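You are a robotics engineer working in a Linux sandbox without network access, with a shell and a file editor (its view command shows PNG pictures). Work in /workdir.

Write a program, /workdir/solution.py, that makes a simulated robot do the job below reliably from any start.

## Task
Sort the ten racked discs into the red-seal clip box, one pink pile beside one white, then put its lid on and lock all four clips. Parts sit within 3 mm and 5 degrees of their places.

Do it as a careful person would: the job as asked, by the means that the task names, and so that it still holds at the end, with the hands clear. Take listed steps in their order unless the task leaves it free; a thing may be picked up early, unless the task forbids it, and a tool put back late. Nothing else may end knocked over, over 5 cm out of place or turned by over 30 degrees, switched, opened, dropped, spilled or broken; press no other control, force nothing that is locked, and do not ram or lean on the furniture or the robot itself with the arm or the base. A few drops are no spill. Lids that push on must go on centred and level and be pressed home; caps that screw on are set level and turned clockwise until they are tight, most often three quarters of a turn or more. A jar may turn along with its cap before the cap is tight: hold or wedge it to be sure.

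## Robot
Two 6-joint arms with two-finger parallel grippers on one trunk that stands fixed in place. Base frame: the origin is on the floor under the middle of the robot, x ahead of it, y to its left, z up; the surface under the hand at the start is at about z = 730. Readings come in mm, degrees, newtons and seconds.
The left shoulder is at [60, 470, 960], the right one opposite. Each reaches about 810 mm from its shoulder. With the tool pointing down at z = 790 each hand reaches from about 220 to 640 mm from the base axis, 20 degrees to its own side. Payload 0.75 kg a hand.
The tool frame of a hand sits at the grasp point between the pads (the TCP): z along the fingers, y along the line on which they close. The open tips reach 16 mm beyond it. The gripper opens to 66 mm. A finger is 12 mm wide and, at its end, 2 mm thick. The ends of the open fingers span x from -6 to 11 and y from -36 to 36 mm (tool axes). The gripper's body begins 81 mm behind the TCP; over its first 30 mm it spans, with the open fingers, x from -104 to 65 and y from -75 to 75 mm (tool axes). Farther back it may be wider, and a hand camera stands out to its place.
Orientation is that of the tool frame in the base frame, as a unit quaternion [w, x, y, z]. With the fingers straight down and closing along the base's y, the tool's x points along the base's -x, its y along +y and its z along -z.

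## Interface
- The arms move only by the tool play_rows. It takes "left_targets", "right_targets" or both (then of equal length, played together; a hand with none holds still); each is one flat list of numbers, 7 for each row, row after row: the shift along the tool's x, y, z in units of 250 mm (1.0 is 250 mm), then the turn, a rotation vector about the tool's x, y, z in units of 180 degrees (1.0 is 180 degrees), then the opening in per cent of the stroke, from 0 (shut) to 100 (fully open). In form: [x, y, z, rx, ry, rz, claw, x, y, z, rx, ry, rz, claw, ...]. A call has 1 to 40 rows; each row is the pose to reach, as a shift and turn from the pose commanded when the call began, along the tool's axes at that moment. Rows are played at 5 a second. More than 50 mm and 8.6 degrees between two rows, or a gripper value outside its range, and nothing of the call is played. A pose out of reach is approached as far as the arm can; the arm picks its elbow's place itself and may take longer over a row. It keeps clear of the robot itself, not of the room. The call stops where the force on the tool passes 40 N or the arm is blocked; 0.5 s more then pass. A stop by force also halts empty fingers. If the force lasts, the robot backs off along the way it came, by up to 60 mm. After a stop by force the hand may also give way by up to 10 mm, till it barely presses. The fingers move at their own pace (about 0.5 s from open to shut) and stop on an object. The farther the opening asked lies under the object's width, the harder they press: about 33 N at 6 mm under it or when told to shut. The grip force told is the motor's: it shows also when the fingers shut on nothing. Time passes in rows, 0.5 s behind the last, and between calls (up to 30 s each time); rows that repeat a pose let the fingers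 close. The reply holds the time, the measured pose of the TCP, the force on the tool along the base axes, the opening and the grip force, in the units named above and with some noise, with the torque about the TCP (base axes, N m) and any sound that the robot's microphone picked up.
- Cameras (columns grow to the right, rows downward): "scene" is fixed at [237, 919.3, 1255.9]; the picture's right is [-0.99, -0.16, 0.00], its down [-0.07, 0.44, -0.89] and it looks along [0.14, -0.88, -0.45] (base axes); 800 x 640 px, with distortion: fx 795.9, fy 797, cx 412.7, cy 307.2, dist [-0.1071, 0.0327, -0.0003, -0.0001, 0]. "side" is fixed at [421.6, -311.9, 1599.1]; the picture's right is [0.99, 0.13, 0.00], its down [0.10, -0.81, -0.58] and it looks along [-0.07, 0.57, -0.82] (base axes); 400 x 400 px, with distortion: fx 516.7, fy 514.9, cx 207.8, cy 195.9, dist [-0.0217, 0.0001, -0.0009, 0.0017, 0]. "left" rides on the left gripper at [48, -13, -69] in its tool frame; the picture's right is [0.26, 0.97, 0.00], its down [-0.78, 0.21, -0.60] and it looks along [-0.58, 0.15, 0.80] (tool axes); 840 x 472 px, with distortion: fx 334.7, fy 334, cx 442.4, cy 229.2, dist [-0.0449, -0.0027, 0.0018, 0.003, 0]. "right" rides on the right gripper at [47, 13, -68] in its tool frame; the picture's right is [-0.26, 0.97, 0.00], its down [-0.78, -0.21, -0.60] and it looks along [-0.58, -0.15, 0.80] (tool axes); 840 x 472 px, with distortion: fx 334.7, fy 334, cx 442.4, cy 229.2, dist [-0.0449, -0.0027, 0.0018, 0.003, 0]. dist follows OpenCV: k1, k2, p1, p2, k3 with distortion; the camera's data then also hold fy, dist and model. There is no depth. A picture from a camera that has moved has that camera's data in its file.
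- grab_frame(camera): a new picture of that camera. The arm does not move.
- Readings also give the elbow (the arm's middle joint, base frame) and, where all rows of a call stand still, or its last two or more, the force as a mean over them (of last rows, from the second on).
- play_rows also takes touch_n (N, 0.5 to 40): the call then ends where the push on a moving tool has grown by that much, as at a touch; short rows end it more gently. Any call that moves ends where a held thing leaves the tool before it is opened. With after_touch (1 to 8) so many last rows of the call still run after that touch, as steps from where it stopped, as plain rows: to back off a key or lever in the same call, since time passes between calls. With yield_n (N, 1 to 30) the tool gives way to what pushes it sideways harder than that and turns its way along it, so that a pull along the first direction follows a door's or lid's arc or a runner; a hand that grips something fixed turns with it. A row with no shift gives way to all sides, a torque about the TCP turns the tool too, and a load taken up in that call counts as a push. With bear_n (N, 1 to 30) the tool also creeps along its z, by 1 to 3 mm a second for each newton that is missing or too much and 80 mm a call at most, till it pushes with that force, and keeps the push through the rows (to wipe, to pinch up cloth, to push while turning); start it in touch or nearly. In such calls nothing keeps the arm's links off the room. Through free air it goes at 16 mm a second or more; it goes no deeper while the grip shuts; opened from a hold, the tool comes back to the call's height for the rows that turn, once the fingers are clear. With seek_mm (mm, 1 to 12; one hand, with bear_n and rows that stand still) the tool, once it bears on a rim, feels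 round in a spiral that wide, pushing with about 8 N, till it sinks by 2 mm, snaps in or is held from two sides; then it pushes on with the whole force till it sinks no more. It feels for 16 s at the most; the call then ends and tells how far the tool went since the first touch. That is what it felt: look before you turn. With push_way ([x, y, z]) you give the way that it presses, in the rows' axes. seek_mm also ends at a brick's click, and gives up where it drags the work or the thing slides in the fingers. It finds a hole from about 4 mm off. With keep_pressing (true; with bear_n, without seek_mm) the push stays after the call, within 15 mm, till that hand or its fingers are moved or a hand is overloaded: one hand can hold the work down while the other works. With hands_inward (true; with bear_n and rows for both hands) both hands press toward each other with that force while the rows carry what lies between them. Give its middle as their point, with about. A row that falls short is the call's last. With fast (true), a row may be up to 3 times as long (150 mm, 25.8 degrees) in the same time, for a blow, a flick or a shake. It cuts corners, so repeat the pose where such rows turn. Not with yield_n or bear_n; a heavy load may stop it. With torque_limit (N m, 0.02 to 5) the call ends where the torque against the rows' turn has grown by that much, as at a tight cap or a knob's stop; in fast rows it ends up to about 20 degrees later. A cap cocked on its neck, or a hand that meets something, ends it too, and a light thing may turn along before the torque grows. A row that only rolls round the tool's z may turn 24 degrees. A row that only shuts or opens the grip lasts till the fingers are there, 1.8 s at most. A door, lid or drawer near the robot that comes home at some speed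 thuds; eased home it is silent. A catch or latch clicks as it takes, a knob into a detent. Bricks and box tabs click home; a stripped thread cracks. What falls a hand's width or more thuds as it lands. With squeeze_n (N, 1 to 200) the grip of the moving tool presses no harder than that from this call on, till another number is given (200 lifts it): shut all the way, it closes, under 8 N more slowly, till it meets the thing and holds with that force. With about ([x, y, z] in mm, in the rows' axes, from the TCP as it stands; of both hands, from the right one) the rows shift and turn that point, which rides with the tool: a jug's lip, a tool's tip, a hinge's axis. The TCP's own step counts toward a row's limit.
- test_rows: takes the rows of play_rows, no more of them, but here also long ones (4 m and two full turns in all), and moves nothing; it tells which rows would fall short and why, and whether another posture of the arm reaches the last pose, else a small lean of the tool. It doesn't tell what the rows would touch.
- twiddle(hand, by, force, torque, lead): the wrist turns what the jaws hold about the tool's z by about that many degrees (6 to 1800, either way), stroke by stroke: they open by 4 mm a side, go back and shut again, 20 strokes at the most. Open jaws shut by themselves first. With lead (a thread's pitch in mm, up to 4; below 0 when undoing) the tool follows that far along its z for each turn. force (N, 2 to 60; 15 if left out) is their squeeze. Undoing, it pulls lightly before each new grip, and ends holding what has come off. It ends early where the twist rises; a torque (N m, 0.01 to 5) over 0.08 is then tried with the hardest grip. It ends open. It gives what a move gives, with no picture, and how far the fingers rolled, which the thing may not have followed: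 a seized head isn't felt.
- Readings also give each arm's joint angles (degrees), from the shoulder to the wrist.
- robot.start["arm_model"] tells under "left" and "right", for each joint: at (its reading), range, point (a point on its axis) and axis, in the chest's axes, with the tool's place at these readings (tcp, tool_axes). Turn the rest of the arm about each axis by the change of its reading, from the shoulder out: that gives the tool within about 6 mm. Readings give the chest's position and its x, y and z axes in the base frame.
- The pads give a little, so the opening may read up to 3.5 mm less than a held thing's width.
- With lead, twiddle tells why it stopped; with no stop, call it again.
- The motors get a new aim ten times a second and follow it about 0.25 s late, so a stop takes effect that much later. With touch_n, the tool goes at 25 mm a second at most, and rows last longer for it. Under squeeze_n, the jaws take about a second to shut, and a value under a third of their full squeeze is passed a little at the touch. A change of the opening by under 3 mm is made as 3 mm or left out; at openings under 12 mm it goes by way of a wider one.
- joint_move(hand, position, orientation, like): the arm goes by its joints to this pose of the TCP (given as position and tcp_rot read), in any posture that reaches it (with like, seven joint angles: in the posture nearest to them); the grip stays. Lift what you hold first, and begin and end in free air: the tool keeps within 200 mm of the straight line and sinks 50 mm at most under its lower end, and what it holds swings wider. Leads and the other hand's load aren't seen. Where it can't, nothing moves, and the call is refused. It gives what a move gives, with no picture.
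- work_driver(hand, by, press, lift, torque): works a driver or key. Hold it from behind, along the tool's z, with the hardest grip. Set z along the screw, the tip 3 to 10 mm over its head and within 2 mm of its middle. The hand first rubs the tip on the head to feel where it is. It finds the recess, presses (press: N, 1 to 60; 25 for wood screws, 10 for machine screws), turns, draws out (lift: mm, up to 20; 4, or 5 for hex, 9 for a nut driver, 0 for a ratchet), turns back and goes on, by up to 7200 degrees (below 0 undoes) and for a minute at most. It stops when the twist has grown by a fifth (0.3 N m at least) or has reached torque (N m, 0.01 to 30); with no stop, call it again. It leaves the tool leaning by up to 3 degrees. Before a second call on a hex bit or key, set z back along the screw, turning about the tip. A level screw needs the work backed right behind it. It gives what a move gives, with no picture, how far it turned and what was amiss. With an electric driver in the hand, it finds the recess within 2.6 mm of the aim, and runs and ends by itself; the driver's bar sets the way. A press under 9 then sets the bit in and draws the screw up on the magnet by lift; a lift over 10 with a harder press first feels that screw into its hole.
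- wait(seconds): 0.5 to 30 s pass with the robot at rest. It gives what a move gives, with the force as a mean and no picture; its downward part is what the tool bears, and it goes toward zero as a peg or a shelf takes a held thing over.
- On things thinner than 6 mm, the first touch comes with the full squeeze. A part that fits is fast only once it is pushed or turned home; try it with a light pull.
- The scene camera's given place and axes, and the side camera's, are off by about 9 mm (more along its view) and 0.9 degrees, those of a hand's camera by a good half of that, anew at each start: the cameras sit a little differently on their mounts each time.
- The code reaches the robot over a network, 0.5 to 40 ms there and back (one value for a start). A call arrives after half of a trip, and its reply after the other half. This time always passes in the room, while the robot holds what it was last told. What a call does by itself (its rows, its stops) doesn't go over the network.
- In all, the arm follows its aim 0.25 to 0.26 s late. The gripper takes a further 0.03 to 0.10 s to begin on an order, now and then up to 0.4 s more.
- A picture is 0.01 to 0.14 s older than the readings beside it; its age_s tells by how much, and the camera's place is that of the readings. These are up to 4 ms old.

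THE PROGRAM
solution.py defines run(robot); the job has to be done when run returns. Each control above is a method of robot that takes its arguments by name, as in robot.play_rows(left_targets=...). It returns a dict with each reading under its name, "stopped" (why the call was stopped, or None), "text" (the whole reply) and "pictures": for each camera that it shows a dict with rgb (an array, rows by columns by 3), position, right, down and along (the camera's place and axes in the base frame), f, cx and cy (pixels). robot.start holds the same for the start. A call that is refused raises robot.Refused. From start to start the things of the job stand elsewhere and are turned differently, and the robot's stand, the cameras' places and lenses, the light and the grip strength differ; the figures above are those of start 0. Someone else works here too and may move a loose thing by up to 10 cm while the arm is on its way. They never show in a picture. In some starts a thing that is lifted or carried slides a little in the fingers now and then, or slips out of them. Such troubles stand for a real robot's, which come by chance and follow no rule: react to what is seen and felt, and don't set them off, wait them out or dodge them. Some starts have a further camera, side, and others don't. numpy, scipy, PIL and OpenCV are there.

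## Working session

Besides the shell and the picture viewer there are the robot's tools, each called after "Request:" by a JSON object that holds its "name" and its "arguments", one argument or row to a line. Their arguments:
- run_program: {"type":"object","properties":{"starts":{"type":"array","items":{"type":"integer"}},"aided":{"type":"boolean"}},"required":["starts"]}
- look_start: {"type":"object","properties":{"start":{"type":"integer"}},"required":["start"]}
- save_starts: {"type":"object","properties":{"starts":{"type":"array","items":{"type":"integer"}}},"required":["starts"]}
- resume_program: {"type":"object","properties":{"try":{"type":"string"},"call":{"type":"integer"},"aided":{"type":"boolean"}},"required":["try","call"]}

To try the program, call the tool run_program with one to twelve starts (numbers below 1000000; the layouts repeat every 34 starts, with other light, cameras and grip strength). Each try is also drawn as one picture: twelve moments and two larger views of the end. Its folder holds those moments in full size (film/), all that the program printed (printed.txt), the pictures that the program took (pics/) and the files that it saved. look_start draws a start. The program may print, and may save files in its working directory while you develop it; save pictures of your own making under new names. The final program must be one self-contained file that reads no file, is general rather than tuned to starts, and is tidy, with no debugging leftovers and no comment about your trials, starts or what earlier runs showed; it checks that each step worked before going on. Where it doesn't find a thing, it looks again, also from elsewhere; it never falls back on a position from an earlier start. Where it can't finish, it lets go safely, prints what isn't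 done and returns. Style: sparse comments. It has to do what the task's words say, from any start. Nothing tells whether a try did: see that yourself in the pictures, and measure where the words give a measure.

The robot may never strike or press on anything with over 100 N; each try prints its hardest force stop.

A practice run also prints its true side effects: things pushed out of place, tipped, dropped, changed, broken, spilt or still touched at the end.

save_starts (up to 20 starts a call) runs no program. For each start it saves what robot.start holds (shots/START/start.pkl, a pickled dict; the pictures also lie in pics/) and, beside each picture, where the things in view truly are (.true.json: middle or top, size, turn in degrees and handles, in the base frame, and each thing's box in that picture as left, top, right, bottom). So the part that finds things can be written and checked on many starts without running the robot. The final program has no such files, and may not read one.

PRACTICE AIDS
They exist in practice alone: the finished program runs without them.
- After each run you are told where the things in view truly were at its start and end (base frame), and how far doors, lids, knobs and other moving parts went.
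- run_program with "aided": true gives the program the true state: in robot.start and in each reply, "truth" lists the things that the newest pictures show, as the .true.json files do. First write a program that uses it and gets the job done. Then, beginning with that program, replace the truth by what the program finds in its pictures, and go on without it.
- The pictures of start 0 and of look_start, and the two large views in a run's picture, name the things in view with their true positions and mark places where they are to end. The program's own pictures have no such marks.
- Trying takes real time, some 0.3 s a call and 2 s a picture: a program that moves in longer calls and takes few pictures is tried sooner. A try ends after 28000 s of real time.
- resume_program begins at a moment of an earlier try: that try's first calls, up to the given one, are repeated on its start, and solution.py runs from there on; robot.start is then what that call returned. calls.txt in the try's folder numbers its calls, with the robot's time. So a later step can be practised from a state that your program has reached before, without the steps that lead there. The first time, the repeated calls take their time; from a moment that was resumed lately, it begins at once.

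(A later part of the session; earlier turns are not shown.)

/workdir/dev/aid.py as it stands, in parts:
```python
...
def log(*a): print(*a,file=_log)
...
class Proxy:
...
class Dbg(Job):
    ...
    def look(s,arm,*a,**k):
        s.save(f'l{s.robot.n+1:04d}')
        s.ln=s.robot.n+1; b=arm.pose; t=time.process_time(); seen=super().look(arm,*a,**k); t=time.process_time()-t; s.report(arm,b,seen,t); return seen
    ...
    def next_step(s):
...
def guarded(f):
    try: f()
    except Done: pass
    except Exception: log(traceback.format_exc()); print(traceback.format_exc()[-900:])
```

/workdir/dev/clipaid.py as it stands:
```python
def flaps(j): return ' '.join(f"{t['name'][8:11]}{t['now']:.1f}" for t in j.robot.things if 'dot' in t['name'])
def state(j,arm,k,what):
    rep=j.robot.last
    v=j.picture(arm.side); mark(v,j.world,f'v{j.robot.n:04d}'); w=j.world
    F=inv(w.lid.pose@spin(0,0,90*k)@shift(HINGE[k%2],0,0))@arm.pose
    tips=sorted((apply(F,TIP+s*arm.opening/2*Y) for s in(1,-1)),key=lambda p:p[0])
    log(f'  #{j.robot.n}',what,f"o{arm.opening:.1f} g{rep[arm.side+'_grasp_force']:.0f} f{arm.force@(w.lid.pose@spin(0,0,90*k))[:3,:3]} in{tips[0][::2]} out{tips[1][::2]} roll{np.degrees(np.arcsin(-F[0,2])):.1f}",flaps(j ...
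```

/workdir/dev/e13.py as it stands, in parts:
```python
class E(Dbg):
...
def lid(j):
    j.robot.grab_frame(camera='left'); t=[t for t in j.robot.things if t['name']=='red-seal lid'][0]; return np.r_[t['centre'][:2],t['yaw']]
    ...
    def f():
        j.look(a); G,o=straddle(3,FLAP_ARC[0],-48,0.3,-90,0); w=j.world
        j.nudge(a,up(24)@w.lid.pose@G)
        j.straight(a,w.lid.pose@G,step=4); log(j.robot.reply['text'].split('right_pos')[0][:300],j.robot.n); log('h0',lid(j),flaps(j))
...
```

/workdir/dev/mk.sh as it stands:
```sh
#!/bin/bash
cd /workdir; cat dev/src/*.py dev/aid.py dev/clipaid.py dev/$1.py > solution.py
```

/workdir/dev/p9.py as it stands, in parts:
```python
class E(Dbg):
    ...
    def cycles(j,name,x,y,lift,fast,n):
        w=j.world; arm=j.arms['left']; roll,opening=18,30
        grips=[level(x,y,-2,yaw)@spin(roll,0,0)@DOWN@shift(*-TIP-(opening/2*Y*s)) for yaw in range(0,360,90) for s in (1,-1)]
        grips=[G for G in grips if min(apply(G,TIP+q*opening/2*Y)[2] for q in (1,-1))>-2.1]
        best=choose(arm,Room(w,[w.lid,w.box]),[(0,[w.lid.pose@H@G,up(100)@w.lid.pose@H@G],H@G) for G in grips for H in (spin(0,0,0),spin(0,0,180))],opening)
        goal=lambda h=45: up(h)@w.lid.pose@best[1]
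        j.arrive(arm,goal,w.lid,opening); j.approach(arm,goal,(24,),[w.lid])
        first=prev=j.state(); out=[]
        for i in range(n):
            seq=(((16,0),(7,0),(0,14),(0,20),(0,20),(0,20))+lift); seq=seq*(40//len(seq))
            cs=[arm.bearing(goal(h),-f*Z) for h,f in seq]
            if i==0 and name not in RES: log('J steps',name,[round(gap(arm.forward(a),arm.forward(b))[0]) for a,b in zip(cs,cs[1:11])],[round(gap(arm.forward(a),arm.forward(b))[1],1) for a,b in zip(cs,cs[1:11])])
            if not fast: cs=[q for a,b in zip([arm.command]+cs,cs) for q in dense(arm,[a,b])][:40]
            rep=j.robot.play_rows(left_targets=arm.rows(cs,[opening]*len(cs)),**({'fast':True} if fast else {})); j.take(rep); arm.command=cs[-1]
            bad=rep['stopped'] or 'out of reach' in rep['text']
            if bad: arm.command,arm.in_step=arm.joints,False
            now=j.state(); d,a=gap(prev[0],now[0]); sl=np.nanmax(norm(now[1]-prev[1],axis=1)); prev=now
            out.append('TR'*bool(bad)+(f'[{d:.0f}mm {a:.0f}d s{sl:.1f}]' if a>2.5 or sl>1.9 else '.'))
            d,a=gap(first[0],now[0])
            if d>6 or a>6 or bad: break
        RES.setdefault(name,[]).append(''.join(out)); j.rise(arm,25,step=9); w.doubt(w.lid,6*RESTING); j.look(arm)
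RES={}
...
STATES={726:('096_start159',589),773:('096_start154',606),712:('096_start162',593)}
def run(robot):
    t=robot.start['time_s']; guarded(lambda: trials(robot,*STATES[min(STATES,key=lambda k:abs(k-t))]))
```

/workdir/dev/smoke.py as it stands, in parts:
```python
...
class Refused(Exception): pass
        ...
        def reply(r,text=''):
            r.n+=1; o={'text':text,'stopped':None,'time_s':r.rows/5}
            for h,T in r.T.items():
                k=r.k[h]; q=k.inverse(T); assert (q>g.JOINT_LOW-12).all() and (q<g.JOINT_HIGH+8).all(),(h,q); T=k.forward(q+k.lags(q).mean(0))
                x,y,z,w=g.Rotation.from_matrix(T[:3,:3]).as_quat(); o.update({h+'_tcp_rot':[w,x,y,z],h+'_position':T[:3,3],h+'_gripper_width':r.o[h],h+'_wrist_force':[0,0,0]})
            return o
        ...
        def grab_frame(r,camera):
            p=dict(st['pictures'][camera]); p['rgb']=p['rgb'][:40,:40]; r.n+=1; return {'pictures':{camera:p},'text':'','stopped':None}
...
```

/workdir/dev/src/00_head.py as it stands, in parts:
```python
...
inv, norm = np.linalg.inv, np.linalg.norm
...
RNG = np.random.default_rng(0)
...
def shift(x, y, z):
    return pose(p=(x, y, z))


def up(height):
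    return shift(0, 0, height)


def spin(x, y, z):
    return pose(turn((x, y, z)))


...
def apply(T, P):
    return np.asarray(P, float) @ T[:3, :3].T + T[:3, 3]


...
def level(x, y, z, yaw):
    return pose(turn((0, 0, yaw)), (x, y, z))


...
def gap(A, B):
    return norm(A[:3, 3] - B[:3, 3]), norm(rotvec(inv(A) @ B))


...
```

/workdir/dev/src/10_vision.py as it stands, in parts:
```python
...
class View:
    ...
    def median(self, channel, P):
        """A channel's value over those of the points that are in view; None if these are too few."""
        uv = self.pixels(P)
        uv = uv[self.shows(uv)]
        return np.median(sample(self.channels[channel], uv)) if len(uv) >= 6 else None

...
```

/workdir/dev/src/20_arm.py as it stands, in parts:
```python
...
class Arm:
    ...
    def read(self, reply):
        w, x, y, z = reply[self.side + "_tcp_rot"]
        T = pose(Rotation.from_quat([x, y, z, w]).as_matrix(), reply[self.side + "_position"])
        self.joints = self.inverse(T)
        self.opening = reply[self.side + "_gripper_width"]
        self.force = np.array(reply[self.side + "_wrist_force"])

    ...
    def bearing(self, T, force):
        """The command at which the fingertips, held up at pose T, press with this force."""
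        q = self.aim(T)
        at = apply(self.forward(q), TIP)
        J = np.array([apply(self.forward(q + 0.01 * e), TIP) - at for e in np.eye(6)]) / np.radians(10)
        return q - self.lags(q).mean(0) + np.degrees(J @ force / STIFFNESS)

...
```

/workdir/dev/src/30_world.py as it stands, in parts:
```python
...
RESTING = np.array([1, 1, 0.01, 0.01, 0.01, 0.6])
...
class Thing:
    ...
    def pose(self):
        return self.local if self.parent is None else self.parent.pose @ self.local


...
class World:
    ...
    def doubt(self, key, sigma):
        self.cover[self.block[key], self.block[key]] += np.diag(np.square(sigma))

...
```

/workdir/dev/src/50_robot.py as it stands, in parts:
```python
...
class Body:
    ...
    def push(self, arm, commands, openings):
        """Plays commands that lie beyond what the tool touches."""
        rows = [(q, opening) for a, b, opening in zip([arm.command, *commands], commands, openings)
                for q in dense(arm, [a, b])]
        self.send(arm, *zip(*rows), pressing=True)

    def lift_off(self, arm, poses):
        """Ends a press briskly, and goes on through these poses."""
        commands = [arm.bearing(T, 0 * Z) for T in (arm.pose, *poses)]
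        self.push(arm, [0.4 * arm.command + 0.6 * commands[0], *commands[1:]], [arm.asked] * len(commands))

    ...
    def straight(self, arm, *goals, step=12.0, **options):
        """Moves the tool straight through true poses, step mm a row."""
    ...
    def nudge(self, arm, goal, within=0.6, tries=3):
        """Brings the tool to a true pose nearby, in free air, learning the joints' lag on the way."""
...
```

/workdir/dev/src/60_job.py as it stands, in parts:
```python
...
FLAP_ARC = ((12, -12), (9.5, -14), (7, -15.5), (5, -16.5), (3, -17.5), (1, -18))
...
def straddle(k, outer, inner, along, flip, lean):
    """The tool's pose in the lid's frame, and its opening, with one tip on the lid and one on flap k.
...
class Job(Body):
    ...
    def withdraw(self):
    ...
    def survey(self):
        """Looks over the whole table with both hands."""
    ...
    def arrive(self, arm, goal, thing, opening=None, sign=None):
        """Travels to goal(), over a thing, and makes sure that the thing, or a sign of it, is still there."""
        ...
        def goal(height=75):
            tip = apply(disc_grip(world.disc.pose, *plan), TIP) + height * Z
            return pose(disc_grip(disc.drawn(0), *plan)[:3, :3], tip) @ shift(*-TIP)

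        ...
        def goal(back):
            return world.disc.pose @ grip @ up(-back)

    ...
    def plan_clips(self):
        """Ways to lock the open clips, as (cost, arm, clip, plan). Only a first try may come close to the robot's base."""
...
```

Request:
{"name": "resume_program", "arguments": {
  "try": "096_start154",
  "call": 606,
  "aided": true
}}

```text
start 154: the program ran to its end; ended at 1314 s after 272 calls; force stops 0; side effects: none; picture: runs/101_start154/film.png
truly, at the start (base frame, mm): red-seal clip box middle [400.0, 172.0, 760.0], turned 60.0 degrees; greeting disc middle [344.0, 351.0, 775.0], turned -94.0 degrees; greeting disc middle [380.0, 349.0, 775.0], turned -94.0 degrees; greeting disc middle [416.0, 347.0, 775.0], turned -94.0 degrees; greeting disc middle [452.0, 344.0, 775.0], turned -94.0 degrees; greeting disc middle [488.0, 342.0, 775.0], turned -94.0 degrees; greeting disc middle [371.0, -83.0, 775.0], turned -116.0 degrees; greeting disc middle [403.0, -98.0, 775.0], turned -116.0 degrees; greeting disc middle [436.0, -114.0, 775.0], turned -116.0 degrees; greeting disc middle [468.0, -130.0, 775.0], turned -116.0 degrees; greeting disc middle [500.0, -146.0, 775.0], turned -116.0 degrees; red-seal lid middle [585.0, 112.0, 776.0], turned -88.0 degrees; red lid four-dot clip middle [520.0, 110.0, 780.0], turned to 0.0 degrees (shut 90.0, open 0.0); disc rack middle [416.0, 347.0, 744.0], turned -94.0 degrees; red lid three-dot clip middle [583.0, 205.0, 780.0], turned to 0.0 degrees (shut 90.0, open 0.0); disc rack middle [436.0, -114.0, 744.0], turned -116.0 degrees
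truly, at the end (base frame, mm): red-seal clip box middle [359.0, 232.0, 760.0], turned 61.0 degrees; greeting disc middle [377.0, 263.0, 734.0], turned -36.0 degrees; greeting disc middle [342.0, 200.0, 735.0], turned -21.0 degrees; greeting disc middle [377.0, 262.0, 736.0], turned -37.0 degrees; greeting disc middle [342.0, 200.0, 733.0], turned -20.0 degrees; greeting disc middle [341.0, 201.0, 737.0], turned -68.0 degrees; greeting disc middle [377.0, 262.0, 740.0], turned -156.0 degrees; greeting disc middle [341.0, 200.0, 736.0], turned 99.0 degrees; greeting disc middle [377.0, 263.0, 737.0], turned -157.0 degrees; greeting disc middle [377.0, 263.0, 739.0], turned -156.0 degrees; red-seal lid middle [359.0, 232.0, 792.0], turned 61.0 degrees; red lid one-dot clip middle [399.0, 304.0, 785.0], turned to 90.0 degrees (shut 90.0, open 0.0); red lid four-dot clip middle [407.0, 205.0, 785.0], turned to 90.0 degrees (shut 90.0, open 0.0); red lid two-dot clip middle [311.0, 259.0, 785.0], turned to 90.0 degrees (shut 90.0, open 0.0); disc rack middle [410.0, 352.0, 744.0], turned -95.0 degrees; red lid three-dot clip middle [319.0, 160.0, 785.0], turned to 90.0 degrees (shut 90.0, open 0.0)
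truly, parts that move: red lid four-dot clip turns from 90 (shut) to 0 (open) degrees: 0 at the start, 0 to 90 on the way, 90 at the end; red lid three-dot clip turns from 90 (shut) to 0 (open) degrees: 0 at the start, 0 to 90 on the way, 90 at the end; red lid two-dot clip turns from 90 (shut) to 0 (open) degrees: 90 at the start, 90 to 90 on the way, 90 at the end; red lid one-dot clip turns from 90 (shut) to 0 (open) degrees: 90 at the start, 90 to 90 on the way, 90 at the end
```

```bash
cd /workdir; grep '^J' $(ls -d runs/1* | tail -1)/log.txt | cut -c1-400
```

```text
J steps slow [9, 29, 10, 0, 0, 20, 10, 6, 13, 0] [np.float64(0.0), np.float64(3.4), np.float64(1.5), np.float64(0.0), np.float64(0.0), np.float64(3.0), np.float64(1.5), np.float64(0.5), np.float64(0.0), np.float64(0.0)]
J steps now [9, 29, 10, 0, 0, 20, 22, 15, 0, 9] [np.float64(0.0), np.float64(3.5), np.float64(1.5), np.float64(0.0), np.float64(0.0), np.float64(3.0), np.float64(2.0), np.float64(0.0), np.float64(0.0), np.float64(0.0)]
J steps row [9, 29, 10, 0, 0, 45, 16, 0, 6, 8] [np.float64(0.0), np.float64(3.5), np.float64(1.5), np.float64(0.0), np.float64(0.0), np.float64(5.0), np.float64(0.0), np.float64(0.0), np.float64(0.0), np.float64(0.0)]
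J steps fast [9, 29, 10, 0, 0, 118, 30, 30, 6, 8] [np.float64(0.0), np.float64(3.5), np.float64(1.5), np.float64(0.0), np.float64(0.0), np.float64(4.9), np.float64(0.0), np.float64(0.0), np.float64(0.0), np.float64(0.0)]
J slow 8 0 .|.|.|..|...
J now 23 0 .....|.....|.....|...|.....
J row 10 1 ..|...|..|.[6mm 3d s1.2]|..
J fast 3 2 [20mm 4d s0.8]|[18mm 3d s0.5]|.|.|.
```

```bash
cd /workdir; python3 - <<'E'
p='dev/p9.py'; s=open(p).read()
a=s.index('ROUNDS='); b=s.index('def run(')
s=s[:a]+'''ROUNDS=4
SLOW,NOW=((0,8),(0,2),(3,0),(16,0)),((0,8),(10,0),(25,0),(25,0))
MODES=[('slow35',35,0,SLOW,0,4),('now35',35,0,NOW,0,4),('slow6',0,6,SLOW,0,4),('now6',0,6,NOW,0,4)]
STATES={666:('096_start157',557),773:('096_start154',606),686:('096_start156',575)}
'''+s[b:]
s=s.replace("            if i==0 and name not in RES: log('J steps'","            if 0: log('J steps'")
open(p,'w').write(s)
E
dev/mk.sh p9
```

```text
(no output)
```

Request:
{"name": "resume_program", "arguments": {
  "try": "096_start157",
  "call": 557,
  "aided": true
}}

```text
start 157: the program ran to its end; ended at 1180 s after 244 calls; force stops 1, the hardest at 40 N; side effects: none; picture: runs/102_start157/film.png
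truly, at the start (base frame, mm): red-seal clip box middle [311.0, 50.0, 760.0], turned 148.0 degrees; greeting disc middle [349.0, 252.0, 775.0], turned -111.0 degrees; greeting disc middle [382.0, 239.0, 775.0], turned -111.0 degrees; greeting disc middle [416.0, 226.0, 775.0], turned -111.0 degrees; greeting disc middle [449.0, 212.0, 775.0], turned -111.0 degrees; greeting disc middle [483.0, 199.0, 775.0], turned -111.0 degrees; greeting disc middle [339.0, -179.0, 775.0], turned -64.0 degrees; greeting disc middle [371.0, -163.0, 775.0], turned -64.0 degrees; greeting disc middle [404.0, -147.0, 775.0], turned -64.0 degrees; greeting disc middle [436.0, -131.0, 775.0], turned -64.0 degrees; greeting disc middle [468.0, -115.0, 775.0], turned -64.0 degrees; red-seal lid middle [489.0, 40.0, 776.0], turned -91.0 degrees; red lid three-dot clip middle [491.0, 133.0, 780.0], turned to 0.0 degrees (shut 90.0, open 0.0); disc rack middle [416.0, 226.0, 744.0], turned -111.0 degrees; red lid four-dot clip middle [424.0, 42.0, 780.0], turned to 0.0 degrees (shut 90.0, open 0.0); disc rack middle [404.0, -147.0, 744.0], turned -64.0 degrees
truly, at the end (base frame, mm): red-seal clip box middle [319.0, 146.0, 760.0], turned 178.0 degrees; greeting disc middle [284.0, 139.0, 733.0], turned -77.0 degrees; greeting disc middle [354.0, 143.0, 733.0], turned -111.0 degrees; greeting disc middle [284.0, 139.0, 736.0], turned -75.0 degrees; greeting disc middle [284.0, 140.0, 734.0], turned -76.0 degrees; greeting disc middle [354.0, 143.0, 736.0], turned -111.0 degrees; greeting disc middle [354.0, 143.0, 735.0], turned -67.0 degrees; greeting disc middle [285.0, 139.0, 737.0], turned -115.0 degrees; greeting disc middle [355.0, 144.0, 737.0], turned -70.0 degrees; greeting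 disc middle [285.0, 139.0, 739.0], turned -119.0 degrees; greeting disc middle [287.0, 139.0, 740.0], turned -115.0 degrees; red-seal lid middle [319.0, 146.0, 792.0], turned 179.0 degrees; red lid two-dot clip middle [317.0, 81.0, 795.0], turned to 0.3 degrees (shut 90.0, open 0.0); red lid four-dot clip middle [320.0, 211.0, 795.0], turned to 0.2 degrees (shut 90.0, open 0.0); red lid three-dot clip middle [411.0, 144.0, 795.0], turned to 0.1 degrees (shut 90.0, open 0.0); red lid one-dot clip middle [226.0, 148.0, 795.0], turned to 0.1 degrees (shut 90.0, open 0.0)
truly, parts that move: red lid three-dot clip turns from 90 (shut) to 0 (open) degrees: 0 at the start, 0 to 0.1 on the way, 0.1 at the end; red lid four-dot clip turns from 90 (shut) to 0 (open) degrees: 0 at the start, 0 to 0.2 on the way, 0.2 at the end; red lid one-dot clip turns from 90 (shut) to 0 (open) degrees: 0 at the start, 0 to 0.1 on the way, 0.1 at the end; red lid two-dot clip turns from 90 (shut) to 0 (open) degrees: 0 at the start, 0 to 0.3 on the way, 0.3 at the end
```

```bash
cd /workdir; grep '^J' $(ls -d runs/1* | tail -1)/log.txt | cut -c1-400
```

```text
J slow35 14 1 ...TR[4mm 1d s3.0]|....|....|...
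J now35 8 0 ..|..|..|..
J slow6 11 2 ....|.[1mm 0d s2.2][11mm 12d s7.3]|....|..
J now6 8 0 ..|..|..|..
```

```bash
cd /workdir; cat > dev/p10.py <<'E'
class P(Dbg):
    most=99
    def save(s,name): pass
    def report(s,*a): pass
    def state(j):
        for again in (0,1):
            T=j.robot.things; B=[t for t in T if t['name']=='red-seal clip box']
            if B:
                B=B[0]; F=level(*B['centre'],B['yaw']); ds=[p for p in (apply(inv(F),t['centre']) for t in T if t['name']=='greeting disc') if abs(p[0])<70 and abs(p[1])<45]
                if len(ds)>=2: return F,np.array(sorted(ds,key=lambda p:(p[0]>0,p[2])))[:,:2]
            if not again: j.robot.grab_frame(camera='scene')
    def cycle(j,arm,k,plan,V):
        L=j.world.lid.pose; outward=(L@spin(0,0,90*k))[:3,0]
        def stage(outer,inner,press,height=0):
            grip,width=straddle(k,outer,inner,*plan[1:])
            return arm.bearing(up(height)@L@grip,-press*(Z+(12-outer[0])/90*outward)),width
        st=[stage(FLAP_ARC[0],plan[0],p,h) for p,h in ((0,16),(0,7),(14,0),(18,0))]
        c,w=zip(*st,*(stage(o,plan[0],20) for o in FLAP_ARC[1:]))
        j.push(arm,c+c[-1:]*2,[*w,*w[-1]-np.array([3,6])])
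        g=j.robot.reply[arm.side+'_grasp_force']; o=arm.opening
        free=[arm.bearing(T,0*Z) for T in (arm.pose,*[arm.pose@up(-b) for b in (10,25,35)])]; half=0.4*arm.command+0.6*free[0]
        if V=='now':
            j.push(arm,[arm.command],[max(o-1.2,arm.asked)]); j.lift_off(arm,[arm.pose@up(-b) for b in (10,25,35)])
        if V=='open': j.push(arm,[arm.command]*2+[half]+free[1:],[min(o+10,66)]*6)
        if V=='both': j.push(arm,[half]+free[1:],[min(o+10,66)]*4)
        if V=='out':
            T=shift(*5*outward)@arm.pose; free=[arm.bearing(T@up(-b),0*Z) for b in (0,10,25,35)]; c=arm.bearing(T,-20*Z)
            j.push(arm,[c,c,0.4*c+0.6*free[0]]+free[1:],[min(o+10,66)]*6)
        return g
def probe(robot):
    j=P(Proxy(robot)); w=j.world; res={}
    def go(f):
        try: f()
        except Trouble as e: log('TROUBLE',e); j.withdraw()
    for _ in range(30):
        if sum(j.counts.values())>=2: break
        go(j.next_step())
    for _ in range(20):
        if j.lid_on and not j.open_clips: break
        go(j.survey if j.lost else j.lay_lid if isinstance(w.lid.parent,Arm) else j.lock_clip if j.lid_on else j.seat_lid if j.lid_laid or j.snaps else j.pick_lid)
    n=0; home=w.lid.pose[:3,3].copy(); t0=time.time()
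    for visit in range(VISITS):
        j.open_clips={0,1,2,3}; j.tries=[0]*4; ch=[c for c in j.plan_clips() if c[0]<20]
        if not ch: break
        _,arm,k,plan=min(ch,key=lambda c:c[0]/2+RNG.uniform(0,8)-(w.lid.pose[:3,3]-home)@(w.lid.pose@spin(0,0,90*c[2]))[:3,0]); j.last=arm
        grip,width=straddle(k,FLAP_ARC[0],*plan); goal=lambda h=45: up(h)@w.lid.pose@grip
        try:
            j.arrive(arm,goal,w.lid,width); prev=j.state()
            for _ in range(len(VS)):
                V=VS[n%len(VS)]; n+=1
                j.straight(arm,goal(24),step=10,opening=width); j.nudge(arm,goal(24),tries=2)
                w.doubt(w.lid,4*RESTING); g=j.cycle(arm,k,plan,V); seen=j.look(arm); now=j.state()
                if prev and now and len(prev[1])==len(now[1]):
                    d,a=gap(prev[0],now[0]); log('J',V,arm.side[0],k,*np.round(plan),'g%.0f d%.0f a%.0f s%.1f'%(g,d,a,norm(now[1]-prev[1],axis=1).max()))
                prev=now
                if w.lid not in seen: break
            n+=1
        except Trouble as e: log('TROUBLE',e); j.withdraw()
        go(lambda: j.lost and j.survey())
VS=['now','open','both','out']; VISITS=36
def run(robot):
    guarded(lambda:probe(robot))
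E
cat > dev/t_p10.py <<'E'
import sys,glob,re,collections,numpy as np
R=collections.defaultdict(list)
for d in sorted(sum((glob.glob(f'/workdir/runs/{r}_*') for r in sys.argv[1:]),[])):
    L=open(d+'/log.txt').read(); n=0
    for m in re.finditer(r'^J (\w+) (\w) (\d) (\S+) (\S+) (\S+) (\S+) g(\d+) d(\d+) a(\d+) s([\d.]+)',L,re.M):
        R[m[1]].append((d[-3:],m[2],int(m[3]),float(m[7]),*map(float,m.groups()[7:]))); n+=1
    print(d[-12:],n,'troubles',L.count('TROUBLE'),'Error' in L,end=' | ')
print()
for v,r in R.items():
    A=np.array([x[4:] for x in r]); bad=[x for x in r if x[-1]>2.4]
    print(v,len(r),'g %.0f d %.1f'%(np.median(A[:,0]),A[:,1].mean()),'slip>2.4:',len(bad),'>4:',(A[:,3]>4).sum(),' '.join(f'{x[0]}{x[1]}{x[2]}:{x[5]:.0f},{x[6]:.0f},{x[7]:.0f}' for x in bad[:22]))
E
dev/mk.sh p10
```

```text
(no output)
```

Request:
{"name": "run_program", "arguments": {
  "starts": [111,156,157,161,153,158],
  "aided": true
}}

```text
start 111: the program ran to its end; ended at 2060 s after 1229 calls; force stops 1, the hardest at 40 N; side effects: none; picture: runs/103_start111/film.png
truly, at the start (base frame, mm): red-seal clip box middle [338.0, 102.0, 760.0], turned -42.0 degrees; greeting disc middle [340.0, 297.0, 775.0], turned -67.0 degrees; greeting disc middle [373.0, 311.0, 775.0], turned -67.0 degrees; greeting disc middle [406.0, 325.0, 775.0], turned -67.0 degrees; greeting disc middle [440.0, 339.0, 775.0], turned -67.0 degrees; greeting disc middle [473.0, 353.0, 775.0], turned -67.0 degrees; greeting disc middle [228.0, -94.0, 775.0], turned -99.0 degrees; greeting disc middle [263.0, -100.0, 775.0], turned -99.0 degrees; greeting disc middle [299.0, -106.0, 775.0], turned -99.0 degrees; greeting disc middle [334.0, -112.0, 775.0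], turned -99.0 degrees; greeting disc middle [370.0, -118.0, 775.0], turned -99.0 degrees; red-seal lid middle [493.0, 10.0, 776.0], turned -111.0 degrees; red lid one-dot clip middle [460.0, -76.0, 780.0], turned to 0.0 degrees (shut 90.0, open 0.0); red lid four-dot clip middle [433.0, 33.0, 780.0], turned to 0.0 degrees (shut 90.0, open 0.0); disc rack middle [299.0, -106.0, 744.0], turned -99.0 degrees; disc rack middle [406.0, 325.0, 744.0], turned -67.0 degrees
truly, at the end (base frame, mm): red-seal clip box middle [323.0, 107.0, 760.0], turned -40.0 degrees; greeting disc middle [301.0, 134.0, 733.0], turned -123.0 degrees; greeting disc middle [374.0, 312.0, 775.0], turned -67.0 degrees; greeting disc middle [407.0, 326.0, 775.0], turned -67.0 degrees; greeting disc middle [440.0, 339.0, 775.0], turned -67.0 degrees; greeting disc middle [354.0, 90.0, 733.0], turned -137.0 degrees; greeting disc middle [228.0, -94.0, 775.0], turned -99.0 degrees; greeting disc middle [263.0, -100.0, 775.0], turned -99.0 degrees; greeting disc middle [299.0, -106.0, 775.0], turned -99.0 degrees; greeting disc middle [334.0, -112.0, 775.0], turned -99.0 degrees; greeting disc middle [370.0, -118.0, 775.0], turned -99.0 degrees; red-seal lid middle [323.0, 107.0, 792.0], turned -40.0 degrees; red lid two-dot clip middle [359.0, 149.0, 785.0], turned to 90.0 degrees (shut 90.0, open 0.0); red lid three-dot clip middle [260.0, 160.0, 785.0], turned to 90.0 degrees (shut 90.0, open 0.0); red lid one-dot clip middle [386.0, 54.0, 785.0], turned to 90.0 degrees (shut 90.0, open 0.0); red lid four-dot clip middle [288.0, 65.0, 785.0], turned to 90.0 degrees (shut 90.0, open 0.0)
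truly, parts that move: red lid one-dot clip turns from 90 (shut) to 0 (open) degrees: 0 at the start, 0 to 90 on the way, 90 at the end; red lid four-dot clip turns from 90 (shut) to 0 (open) degrees: 0 at the start, 0 to 90 on the way, 90 at the end; red lid three-dot clip turns from 90 (shut) to 0 (open) degrees: 0 at the start, 0 to 90 on the way, 90 at the end; red lid two-dot clip turns from 90 (shut) to 0 (open) degrees: 0 at the start, 0 to 90 on the way, 90 at the end

start 156: the program ran to its end; ended at 2236 s after 1174 calls; force stops 0; side effects: none; picture: runs/103_start156/film.png
truly, at the start (base frame, mm): red-seal clip box middle [352.0, 151.0, 760.0], turned -81.0 degrees; greeting disc middle [352.0, 358.0, 775.0], turned -95.0 degrees; greeting disc middle [388.0, 355.0, 775.0], turned -95.0 degrees; greeting disc middle [424.0, 352.0, 775.0], turned -95.0 degrees; greeting disc middle [460.0, 349.0, 775.0], turned -95.0 degrees; greeting disc middle [496.0, 345.0, 775.0], turned -95.0 degrees; greeting disc middle [296.0, 0.0, 775.0], turned -90.0 degrees; greeting disc middle [332.0, 0.0, 775.0], turned -90.0 degrees; greeting disc middle [368.0, 0.0, 775.0], turned -90.0 degrees; greeting disc middle [404.0, 0.0, 775.0], turned -90.0 degrees; greeting disc middle [440.0, -1.0, 775.0], turned -90.0 degrees; red-seal lid middle [487.0, 164.0, 776.0], turned -81.0 degrees; disc rack middle [368.0, 0.0, 744.0], turned -90.0 degrees; red lid one-dot clip middle [502.0, 72.0, 780.0], turned to 0.0 degrees (shut 90.0, open 0.0); red lid four-dot clip middle [423.0, 153.0, 780.0], turned to 0.0 degrees (shut 90.0, open 0.0); red lid three-dot clip middle [472.0, 255.0, 780.0], turned to 0.0 degrees (shut 90.0, open 0.0)
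truly, at the end (base frame, mm): red-seal clip box middle [346.0, 152.0, 760.0], turned -80.0 degrees; greeting disc middle [334.0, 185.0, 733.0], turned -162.0 degrees; greeting disc middle [386.0, 355.0, 775.0], turned -95.0 degrees; greeting disc middle [422.0, 352.0, 775.0], turned -95.0 degrees; greeting disc middle [458.0, 349.0, 775.0], turned -95.0 degrees; greeting disc middle [494.0, 346.0, 775.0], turned -95.0 degrees; greeting disc middle [297.0, 0.0, 775.0], turned -91.0 degrees; greeting disc middle [333.0, 0.0, 775.0], turned -91.0 degrees; greeting disc middle [352.0, 117.0, 733.0], turned 3.0 degrees; greeting disc middle [405.0, -1.0, 775.0], turned -91.0 degrees; greeting disc middle [441.0, -1.0, 775.0], turned -91.0 degrees; red-seal lid middle [346.0, 152.0, 792.0], turned -80.0 degrees; red lid four-dot clip middle [292.0, 142.0, 785.0], turned to 90.0 degrees (shut 90.0, open 0.0); red lid three-dot clip middle [332.0, 234.0, 785.0], turned to 90.0 degrees (shut 90.0, open 0.0); red lid one-dot clip middle [361.0, 71.0, 785.0], turned to 90.0 degrees (shut 90.0, open 0.0); red lid two-dot clip middle [401.0, 162.0, 785.0], turned to 90.0 degrees (shut 90.0, open 0.0)
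truly, parts that move: red lid one-dot clip turns from 90 (shut) to 0 (open) degrees: 0 at the start, 0 to 90 on the way, 90 at the end; red lid four-dot clip turns from 90 (shut) to 0 (open) degrees: 0 at the start, 0 to 90 on the way, 90 at the end; red lid three-dot clip turns from 90 (shut) to 0 (open) degrees: 0 at the start, 0 to 90 on the way, 90 at the end; red lid two-dot clip turns from 90 (shut) to 0 (open) degrees: 0 at the start, 0 to 90 on the way, 90 at the end

start 157: the program ran to its end; ended at 2157 s after 1081 calls; force stops 1, the hardest at 188 N; side effects: none; picture: runs/103_start157/film.png
truly, at the start (base frame, mm): red-seal clip box middle [311.0, 50.0, 760.0], turned 148.0 degrees; greeting disc middle [349.0, 252.0, 775.0], turned -111.0 degrees; greeting disc middle [382.0, 239.0, 775.0], turned -111.0 degrees; greeting disc middle [416.0, 226.0, 775.0], turned -111.0 degrees; greeting disc middle [449.0, 212.0, 775.0], turned -111.0 degrees; greeting disc middle [483.0, 199.0, 775.0], turned -111.0 degrees; greeting disc middle [339.0, -179.0, 775.0], turned -64.0 degrees; greeting disc middle [371.0, -163.0, 775.0], turned -64.0 degrees; greeting disc middle [404.0, -147.0, 775.0], turned -64.0 degrees; greeting disc middle [436.0, -131.0, 775.0], turned -64.0 degrees; greeting disc middle [468.0, -115.0, 775.0], turned -64.0 degrees; red-seal lid middle [489.0, 40.0, 776.0], turned -91.0 degrees; red lid three-dot clip middle [491.0, 133.0, 780.0], turned to 0.0 degrees (shut 90.0, open 0.0); disc rack middle [416.0, 226.0, 744.0], turned -111.0 degrees; red lid four-dot clip middle [424.0, 42.0, 780.0], turned to 0.0 degrees (shut 90.0, open 0.0); disc rack middle [404.0, -147.0, 744.0], turned -64.0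 degrees
truly, at the end (base frame, mm): red-seal clip box middle [257.0, -159.0, 760.0], turned 78.0 degrees; greeting disc middle [255.0, -195.0, 735.0], turned -160.0 degrees; greeting disc middle [262.0, -168.0, 733.0], turned -178.0 degrees; greeting disc middle [419.0, 227.0, 775.0], turned -111.0 degrees; greeting disc middle [451.0, 213.0, 775.0], turned -111.0 degrees; greeting disc middle [484.0, 200.0, 775.0], turned -111.0 degrees; greeting disc middle [341.0, -179.0, 775.0], turned -63.0 degrees; greeting disc middle [374.0, -163.0, 775.0], turned -63.0 degrees; greeting disc middle [406.0, -146.0, 775.0], turned -63.0 degrees; greeting disc middle [438.0, -130.0, 775.0], turned -63.0 degrees; greeting disc middle [470.0, -114.0, 775.0], turned -63.0 degrees; red-seal lid middle [256.0, -159.0, 792.0], turned 78.0 degrees; red lid three-dot clip middle [239.0, -240.0, 785.0], turned to 90.0 degrees (shut 90.0, open 0.0); red lid four-dot clip middle [310.0, -171.0, 785.0], turned to 90.0 degrees (shut 90.0, open 0.0); red lid two-dot clip middle [202.0, -148.0, 785.0], turned to 90.0 degrees (shut 90.0, open 0.0); red lid one-dot clip middle [276.0, -69.0, 795.0], turned to -0.6 degrees (shut 90.0, open 0.0)
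truly, parts that move: red lid three-dot clip turns from 90 (shut) to 0 (open) degrees: 0 at the start, -13.9 to 90 on the way, 90 at the end; red lid four-dot clip turns from 90 (shut) to 0 (open) degrees: 0 at the start, 0 to 90 on the way, 90 at the end; red lid one-dot clip turns from 90 (shut) to 0 (open) degrees: 0 at the start, -0.6 to 90 on the way, -0.6 at the end; red lid two-dot clip turns from 90 (shut) to 0 (open) degrees: 0 at the start, 0 to 90 on the way, 90 at the end

start 161: the program ran to its end; ended at 2149 s after 1132 calls; force stops 0; side effects: none; picture: runs/103_start161/film.png
truly, at the start (base frame, mm): red-seal clip box middle [325.0, 152.0, 760.0], turned 136.0 degrees; greeting disc middle [289.0, 365.0, 775.0], turned -83.0 degrees; greeting disc middle [325.0, 369.0, 775.0], turned -83.0 degrees; greeting disc middle [361.0, 374.0, 775.0], turned -83.0 degrees; greeting disc middle [396.0, 378.0, 775.0], turned -83.0 degrees; greeting disc middle [432.0, 382.0, 775.0], turned -83.0 degrees; greeting disc middle [259.0, -16.0, 775.0], turned -94.0 degrees; greeting disc middle [295.0, -18.0, 775.0], turned -94.0 degrees; greeting disc middle [331.0, -21.0, 775.0], turned -94.0 degrees; greeting disc middle [367.0, -24.0, 775.0], turned -94.0 degrees; greeting disc middle [403.0, -26.0, 775.0], turned -94.0 degrees; red-seal lid middle [503.0, 188.0, 776.0], turned -91.0 degrees; disc rack middle [361.0, 374.0, 744.0], turned -83.0 degrees; red lid three-dot clip middle [504.0, 280.0, 780.0], turned to 0.0 degrees (shut 90.0, open 0.0); disc rack middle [331.0, -21.0, 744.0], turned -94.0 degrees; red lid four-dot clip middle [438.0, 188.0, 780.0], turned to 0.0 degrees (shut 90.0, open 0.0)
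truly, at the end (base frame, mm): red-seal clip box middle [308.0, 151.0, 760.0], turned 143.0 degrees; greeting disc middle [286.0, 365.0, 775.0], turned -83.0 degrees; greeting disc middle [322.0, 369.0, 775.0], turned -83.0 degrees; greeting disc middle [358.0, 374.0, 775.0], turned -83.0 degrees; greeting disc middle [283.0, 175.0, 733.0], turned -119.0 degrees; greeting disc middle [429.0, 383.0, 775.0], turned -83.0 degrees; greeting disc middle [338.0, 131.0, 733.0], turned -134.0 degrees; greeting disc middle [295.0, -18.0, 775.0], turned -94.0 degrees; greeting disc middle [331.0, -21.0, 775.0], turned -94.0 degrees; greeting disc middle [367.0, -24.0, 775.0], turned -94.0 degrees; greeting disc middle [403.0, -26.0, 775.0], turned -94.0 degrees; red-seal lid middle [308.0, 151.0, 792.0], turned -37.0 degrees; red lid two-dot clip middle [341.0, 195.0, 785.0], turned to 90.0 degrees (shut 90.0, open 0.0); red lid one-dot clip middle [374.0, 102.0, 785.0], turned to 90.0 degrees (shut 90.0, open 0.0); red lid three-dot clip middle [241.0, 200.0, 785.0], turned to 90.0 degrees (shut 90.0, open 0.0); red lid four-dot clip middle [275.0, 107.0, 785.0], turned to 90.0 degrees (shut 90.0, open 0.0)
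truly, parts that move: red lid three-dot clip turns from 90 (shut) to 0 (open) degrees: 0 at the start, 0 to 90 on the way, 90 at the end; red lid four-dot clip turns from 90 (shut) to 0 (open) degrees: 0 at the start, 0 to 90 on the way, 90 at the end; red lid one-dot clip turns from 90 (shut) to 0 (open) degrees: 0 at the start, 0 to 90 on the way, 90 at the end; red lid two-dot clip turns from 90 (shut) to 0 (open) degrees: 0 at the start, 0 to 90 on the way, 90 at the end

start 153: the program ran to its end; ended at 2150 s after 1201 calls; force stops 0; side effects: none; picture: runs/103_start153/film.png
truly, at the start (base frame, mm): red-seal clip box middle [358.0, 193.0, 760.0], turned -84.0 degrees; greeting disc middle [265.0, 352.0, 775.0], turned -75.0 degrees; greeting disc middle [300.0, 361.0, 775.0], turned -75.0 degrees; greeting disc middle [335.0, 371.0, 775.0], turned -75.0 degrees; greeting disc middle [370.0, 380.0, 775.0], turned -75.0 degrees; greeting disc middle [404.0, 389.0, 775.0], turned -75.0 degrees; greeting disc middle [261.0, 45.0, 775.0], turned -98.0 degrees; greeting disc middle [296.0, 40.0, 775.0], turned -98.0 degrees; greeting disc middle [332.0, 35.0, 775.0], turned -98.0 degrees; greeting disc middle [368.0, 30.0, 775.0], turned -98.0 degrees; greeting disc middle [403.0, 25.0, 775.0], turned -98.0 degrees; red-seal lid middle [493.0, 197.0, 776.0], turned -84.0 degrees; disc rack middle [332.0, 35.0, 744.0], turned -98.0 degrees; red lid four-dot clip middle [429.0, 191.0, 780.0], turned to 0.0 degrees (shut 90.0, open 0.0); red lid one-dot clip middle [503.0, 105.0, 780.0], turned to 0.0 degrees (shut 90.0, open 0.0); disc rack middle [335.0, 371.0, 744.0], turned -75.0 degrees
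truly, at the end (base frame, mm): red-seal clip box middle [354.0, 207.0, 760.0], turned -84.0 degrees; greeting disc middle [266.0, 352.0, 775.0], turned -75.0 degrees; greeting disc middle [300.0, 361.0, 775.0], turned -75.0 degrees; greeting disc middle [335.0, 371.0, 775.0], turned -75.0 degrees; greeting disc middle [343.0, 241.0, 733.0], turned 2.0 degrees; greeting disc middle [405.0, 389.0, 775.0], turned -75.0 degrees; greeting disc middle [351.0, 172.0, 733.0], turned 18.0 degrees; greeting disc middle [296.0, 41.0, 775.0], turned -98.0 degrees; greeting disc middle [332.0, 36.0, 775.0], turned -98.0 degrees; greeting disc middle [367.0, 30.0, 775.0], turned -98.0 degrees; greeting disc middle [403.0, 25.0, 775.0], turned -98.0 degrees; red-seal lid middle [354.0, 207.0, 792.0], turned -84.0 degrees; red lid four-dot clip middle [299.0, 201.0, 785.0], turned to 90.0 degrees (shut 90.0, open 0.0); red lid three-dot clip middle [345.0, 289.0, 785.0], turned to 90.0 degrees (shut 90.0, open 0.0); red lid one-dot clip middle [363.0, 125.0, 785.0], turned to 90.0 degrees (shut 90.0, open 0.0); red lid two-dot clip middle [409.0, 213.0, 785.0], turned to 90.0 degrees (shut 90.0, open 0.0)
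truly, parts that move: red lid four-dot clip turns from 90 (shut) to 0 (open) degrees: 0 at the start, 0 to 90 on the way, 90 at the end; red lid one-dot clip turns from 90 (shut) to 0 (open) degrees: 0 at the start, 0 to 90 on the way, 90 at the end; red lid three-dot clip turns from 90 (shut) to 0 (open) degrees: 0 at the start, 0 to 90 on the way, 90 at the end; red lid two-dot clip turns from 90 (shut) to 0 (open) degrees: 0 at the start, 0 to 90 on the way, 90 at the end

start 158: the program ran to its end; ended at 1967 s after 1089 calls; force stops 2, the hardest at 40 N; side effects: none; picture: runs/103_start158/film.png
truly, at the start (base frame, mm): red-seal clip box middle [318.0, 154.0, 760.0], turned -137.0 degrees; greeting disc middle [250.0, 364.0, 775.0], turned -89.0 degrees; greeting disc middle [286.0, 365.0, 775.0], turned -89.0 degrees; greeting disc middle [322.0, 365.0, 775.0], turned -89.0 degrees; greeting disc middle [358.0, 365.0, 775.0], turned -89.0 degrees; greeting disc middle [394.0, 366.0, 775.0], turned -89.0 degrees; greeting disc middle [351.0, -27.0, 775.0], turned -95.0 degrees; greeting disc middle [387.0, -30.0, 775.0], turned -95.0 degrees; greeting disc middle [423.0, -33.0, 775.0], turned -95.0 degrees; greeting disc middle [459.0, -36.0, 775.0], turned -95.0 degrees; greeting disc middle [495.0, -39.0, 775.0], turned -95.0 degrees; red-seal lid middle [489.0, 143.0, 776.0], turned -104.0 degrees; disc rack middle [423.0, -33.0, 744.0], turned -95.0 degrees; red lid one-dot clip middle [467.0, 53.0, 780.0], turned to 0.0 degrees (shut 90.0, open 0.0); red lid four-dot clip middle [426.0, 158.0, 780.0], turned to 0.0 degrees (shut 90.0, open 0.0); red lid three-dot clip middle [510.0, 233.0, 780.0], turned to 0.0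 degrees (shut 90.0, open 0.0)
truly, at the end (base frame, mm): red-seal clip box middle [311.0, 149.0, 760.0], turned -116.0 degrees; greeting disc middle [332.0, 176.0, 733.0], turned -48.0 degrees; greeting disc middle [285.0, 364.0, 775.0], turned -89.0 degrees; greeting disc middle [321.0, 365.0, 775.0], turned -89.0 degrees; greeting disc middle [357.0, 366.0, 775.0], turned -89.0 degrees; greeting disc middle [302.0, 113.0, 733.0], turned -18.0 degrees; greeting disc middle [351.0, -27.0, 775.0], turned -95.0 degrees; greeting disc middle [387.0, -30.0, 775.0], turned -95.0 degrees; greeting disc middle [423.0, -33.0, 775.0], turned -95.0 degrees; greeting disc middle [459.0, -36.0, 775.0], turned -95.0 degrees; greeting disc middle [495.0, -39.0, 775.0], turned -95.0 degrees; red-seal lid middle [311.0, 149.0, 792.0], turned 65.0 degrees; red lid one-dot clip middle [347.0, 224.0, 785.0], turned to 90.0 degrees (shut 90.0, open 0.0); red lid four-dot clip middle [361.0, 126.0, 785.0], turned to 90.0 degrees (shut 90.0, open 0.0); red lid two-dot clip middle [261.0, 173.0, 785.0], turned to 90.0 degrees (shut 90.0, open 0.0); red lid three-dot clip middle [276.0, 74.0, 785.0], turned to 90.0 degrees (shut 90.0, open 0.0)
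truly, parts that move: red lid one-dot clip turns from 90 (shut) to 0 (open) degrees: 0 at the start, -14.9 to 90 on the way, 90 at the end; red lid four-dot clip turns from 90 (shut) to 0 (open) degrees: 0 at the start, 0 to 90 on the way, 90 at the end; red lid three-dot clip turns from 90 (shut) to 0 (open) degrees: 0 at the start, 0 to 90 on the way, 90 at the end; red lid two-dot clip turns from 90 (shut) to 0 (open) degrees: 0 at the start, -14.7 to 90 on the way, 90 at the end
```

```bash
cd /workdir; python3 dev/t_p10.py 103
```

```text
103_start111 133 troubles 3 False | 103_start153 144 troubles 0 False | 103_start156 144 troubles 0 False | 103_start157 128 troubles 4 False | 103_start158 132 troubles 4 False | 103_start161 141 troubles 1 False | 
both 207 g 13 d 4.9 slip>2.4: 108 >4: 20 111l0:4,0,3 111l1:5,0,3 111l3:6,0,4 111l0:3,0,3 111l3:6,0,4 111l1:6,0,4 111l3:7,0,4 111l3:5,0,7 111l1:6,0,4 111l1:4,0,3 111l3:6,0,4 111l0:3,0,3 111l0:4,0,4 111l3:5,0,4 111l0:4,1,4 111l3:5,0,3 111l1:7,0,4 111l0:2,0,3 111l0:4,0,3 111l3:5,0,3 111l3:5,0,4 111l1:6,0,4
out 205 g 13 d 4.4 slip>2.4: 113 >4: 26 111l3:4,0,4 111l1:5,0,4 111l3:3,1,3 111l1:4,0,4 111l3:5,0,4 111l3:5,0,6 111l1:4,1,6 111l1:4,0,11 111l3:3,0,8 111l0:2,0,3 111l0:1,1,3 111l3:2,1,3 111l1:3,0,3 111l3:4,0,4 111l0:2,0,3 111l0:1,0,3 111l3:4,0,4 111l3:4,1,3 111l1:4,0,3 111l1:4,0,9 111l3:3,1,3 111l3:4,0,7
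open 204 g 12 d 4.7 slip>2.4: 117 >4: 17 111r1:4,0,3 111l1:5,0,3 111l3:6,0,4 111l0:5,0,3 111l1:6,0,4 111l3:6,0,3 111l0:6,0,3 111l1:6,0,4 111l3:6,0,4 111l3:6,0,4 111l1:6,0,4 111l0:4,0,3 111l3:6,1,4 111l3:5,1,4 111l1:5,0,3 111l0:6,0,3 111l3:5,0,3 111l3:6,0,7 111l1:5,0,4 111l1:5,0,6 111l0:2,0,3 111l3:6,0,3
now 206 g 12 d 2.1 slip>2.4: 2 >4: 1 157l3:117,174,8 158l0:2,3,3
```

```bash
cd /workdir; grep -n -B9 -A9 "force on the tool" runs/103_start157/log.txt | cut -c1-330; grep -h -B2 -A2 "force on the tool" runs/103_start158/log.txt runs/103_start111/log.txt | cut -c1-250; grep -h TROUBLE runs/103_*/log.txt | cut -c1-60 | sort | uniq -c
```

```text
73-J out l 1 -48 0 -90 0 g14 d2 a0 s2.8
74-J now l 1 -48 0 -90 0 g11 d1 a0 s1.4
75-J open l 1 -48 0 -90 0 g22 d4 a0 s2.8
76-J out l 1 -48 0 -90 0 g13 d1 a1 s0.6
77-J now l 1 -48 0 -90 0 g13 d0 a1 s0.9
78-J open l 1 -48 0 -90 0 g12 d3 a1 s0.9
79-J both l 1 -48 0 -90 0 g11 d4 a0 s2.8
80-J now l 1 -48 0 -90 0 g11 d0 a0 s1.4
81-J open l 1 -48 0 -90 0 g12 d4 a1 s1.6
82:   #556 play_rows stopped in row 11 (left hand): the force on the tool passed its limit at 188 N (the readings are from after the stop); the commanded pose is now the measured one ['stops so far: 1, the hardest at 188 N', 'stopped in row 11 (left hand): the force on the tool passed its limit at 188 N (the readings are from af
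83:TROUBLE the left arm did not get there (stopped in row 11 (left hand): the force on the tool passed its limit at 188 N (the readings are from after the stop); the commanded pose is now the measured one)
84-TROUBLE the lid has moved
85-J out l 2 -48 0 -90 40 g22 d4 a1 s3.0
86-J now l 2 -48 0 -90 40 g22 d3 a0 s1.0
87-J open l 2 -48 0 -90 40 g22 d7 a0 s3.6
88-J both l 2 -48 0 -90 40 g14 d8 a1 s3.5
89-J now l 2 -48.0 -7.0 -90.0 30.0 g22 d3 a1 s0.5
90-J open l 2 -48.0 -7.0 -90.0 30.0 g22 d6 a1 s2.9
91-J both l 2 -48.0 -7.0 -90.0 30.0 g14 d6 a0 s2.2
92-J out l 2 -48.0 -7.0 -90.0 30.0 g14 d2 a1 s3.2
J now r 0 -48.0 7.0 -90.0 0.0 g10 d0 a0 s0.0
J both r 0 -48.0 7.0 -90.0 0.0 g10 d1 a0 s1.4
   #377 play_rows stopped in row 5 (right hand): the force on the tool passed its limit at 40 N (the readings are from after the stop); the commanded pose is now the measured one ['stops so far: 1, the hardest at 40 N', 'stopped in row 5 (right hand)
TROUBLE the right arm did not get there (stopped in row 5 (right hand): the force on the tool passed its limit at 40 N (the readings are from after the stop); the commanded pose is now the measured one)
J now r 0 -48.0 7.0 -90.0 0.0 g8 d1 a0 s1.4
J open r 0 -48.0 7.0 -90.0 0.0 g8 d4 a0 s2.8
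J both r 0 -48.0 7.0 -90.0 0.0 g13 d4 a0 s1.4
   #404 play_rows stopped in row 5 (right hand): the force on the tool passed its limit at 40 N (the readings are from after the stop); the commanded pose is now the measured one []
TROUBLE the right arm did not get there (stopped in row 5 (right hand): the force on the tool passed its limit at 40 N (the readings are from after the stop); the commanded pose is now the measured one)
   #412 play_rows None ["right hand out of reach, approached as far as the arm can: row 1 (row 1: the arm can't take that pose from this posture; short by 0.0 mm and 6.0 degrees)"]
TROUBLE the right arm did not get there (it fell short)
--
J out r 2 -48 0 90 -20 g10 d2 a0 s1.0
J open r 1 -48 0 -90 0 g12 d4 a0 s2.8
   #314 play_rows stopped in row 5 (right hand): the force on the tool passed its limit at 40 N (the readings are from after the stop); the commanded pose is now the measured one ['stops so far: 1, the hardest at 40 N', 'stopped in row 5 (right hand)
TROUBLE the right arm did not get there (stopped in row 5 (right hand): the force on the tool passed its limit at 40 N (the readings are from after the stop); the commanded pose is now the measured one)
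J out l 0 -48 0 -90 20 g13 d2 a0 s1.4
J now l 0 -48 0 -90 20 g7 d1 a0 s1.0
      1 TROUBLE the fingers missed the lid's ridge
      1 TROUBLE the left arm did not get there (it fell short)
      1 TROUBLE the left arm did not get there (stopped in row 11 (l
      5 TROUBLE the lid has moved
      1 TROUBLE the right arm did not get there (it fell short)
      3 TROUBLE the right arm did not get there (stopped in row 5 (r
```

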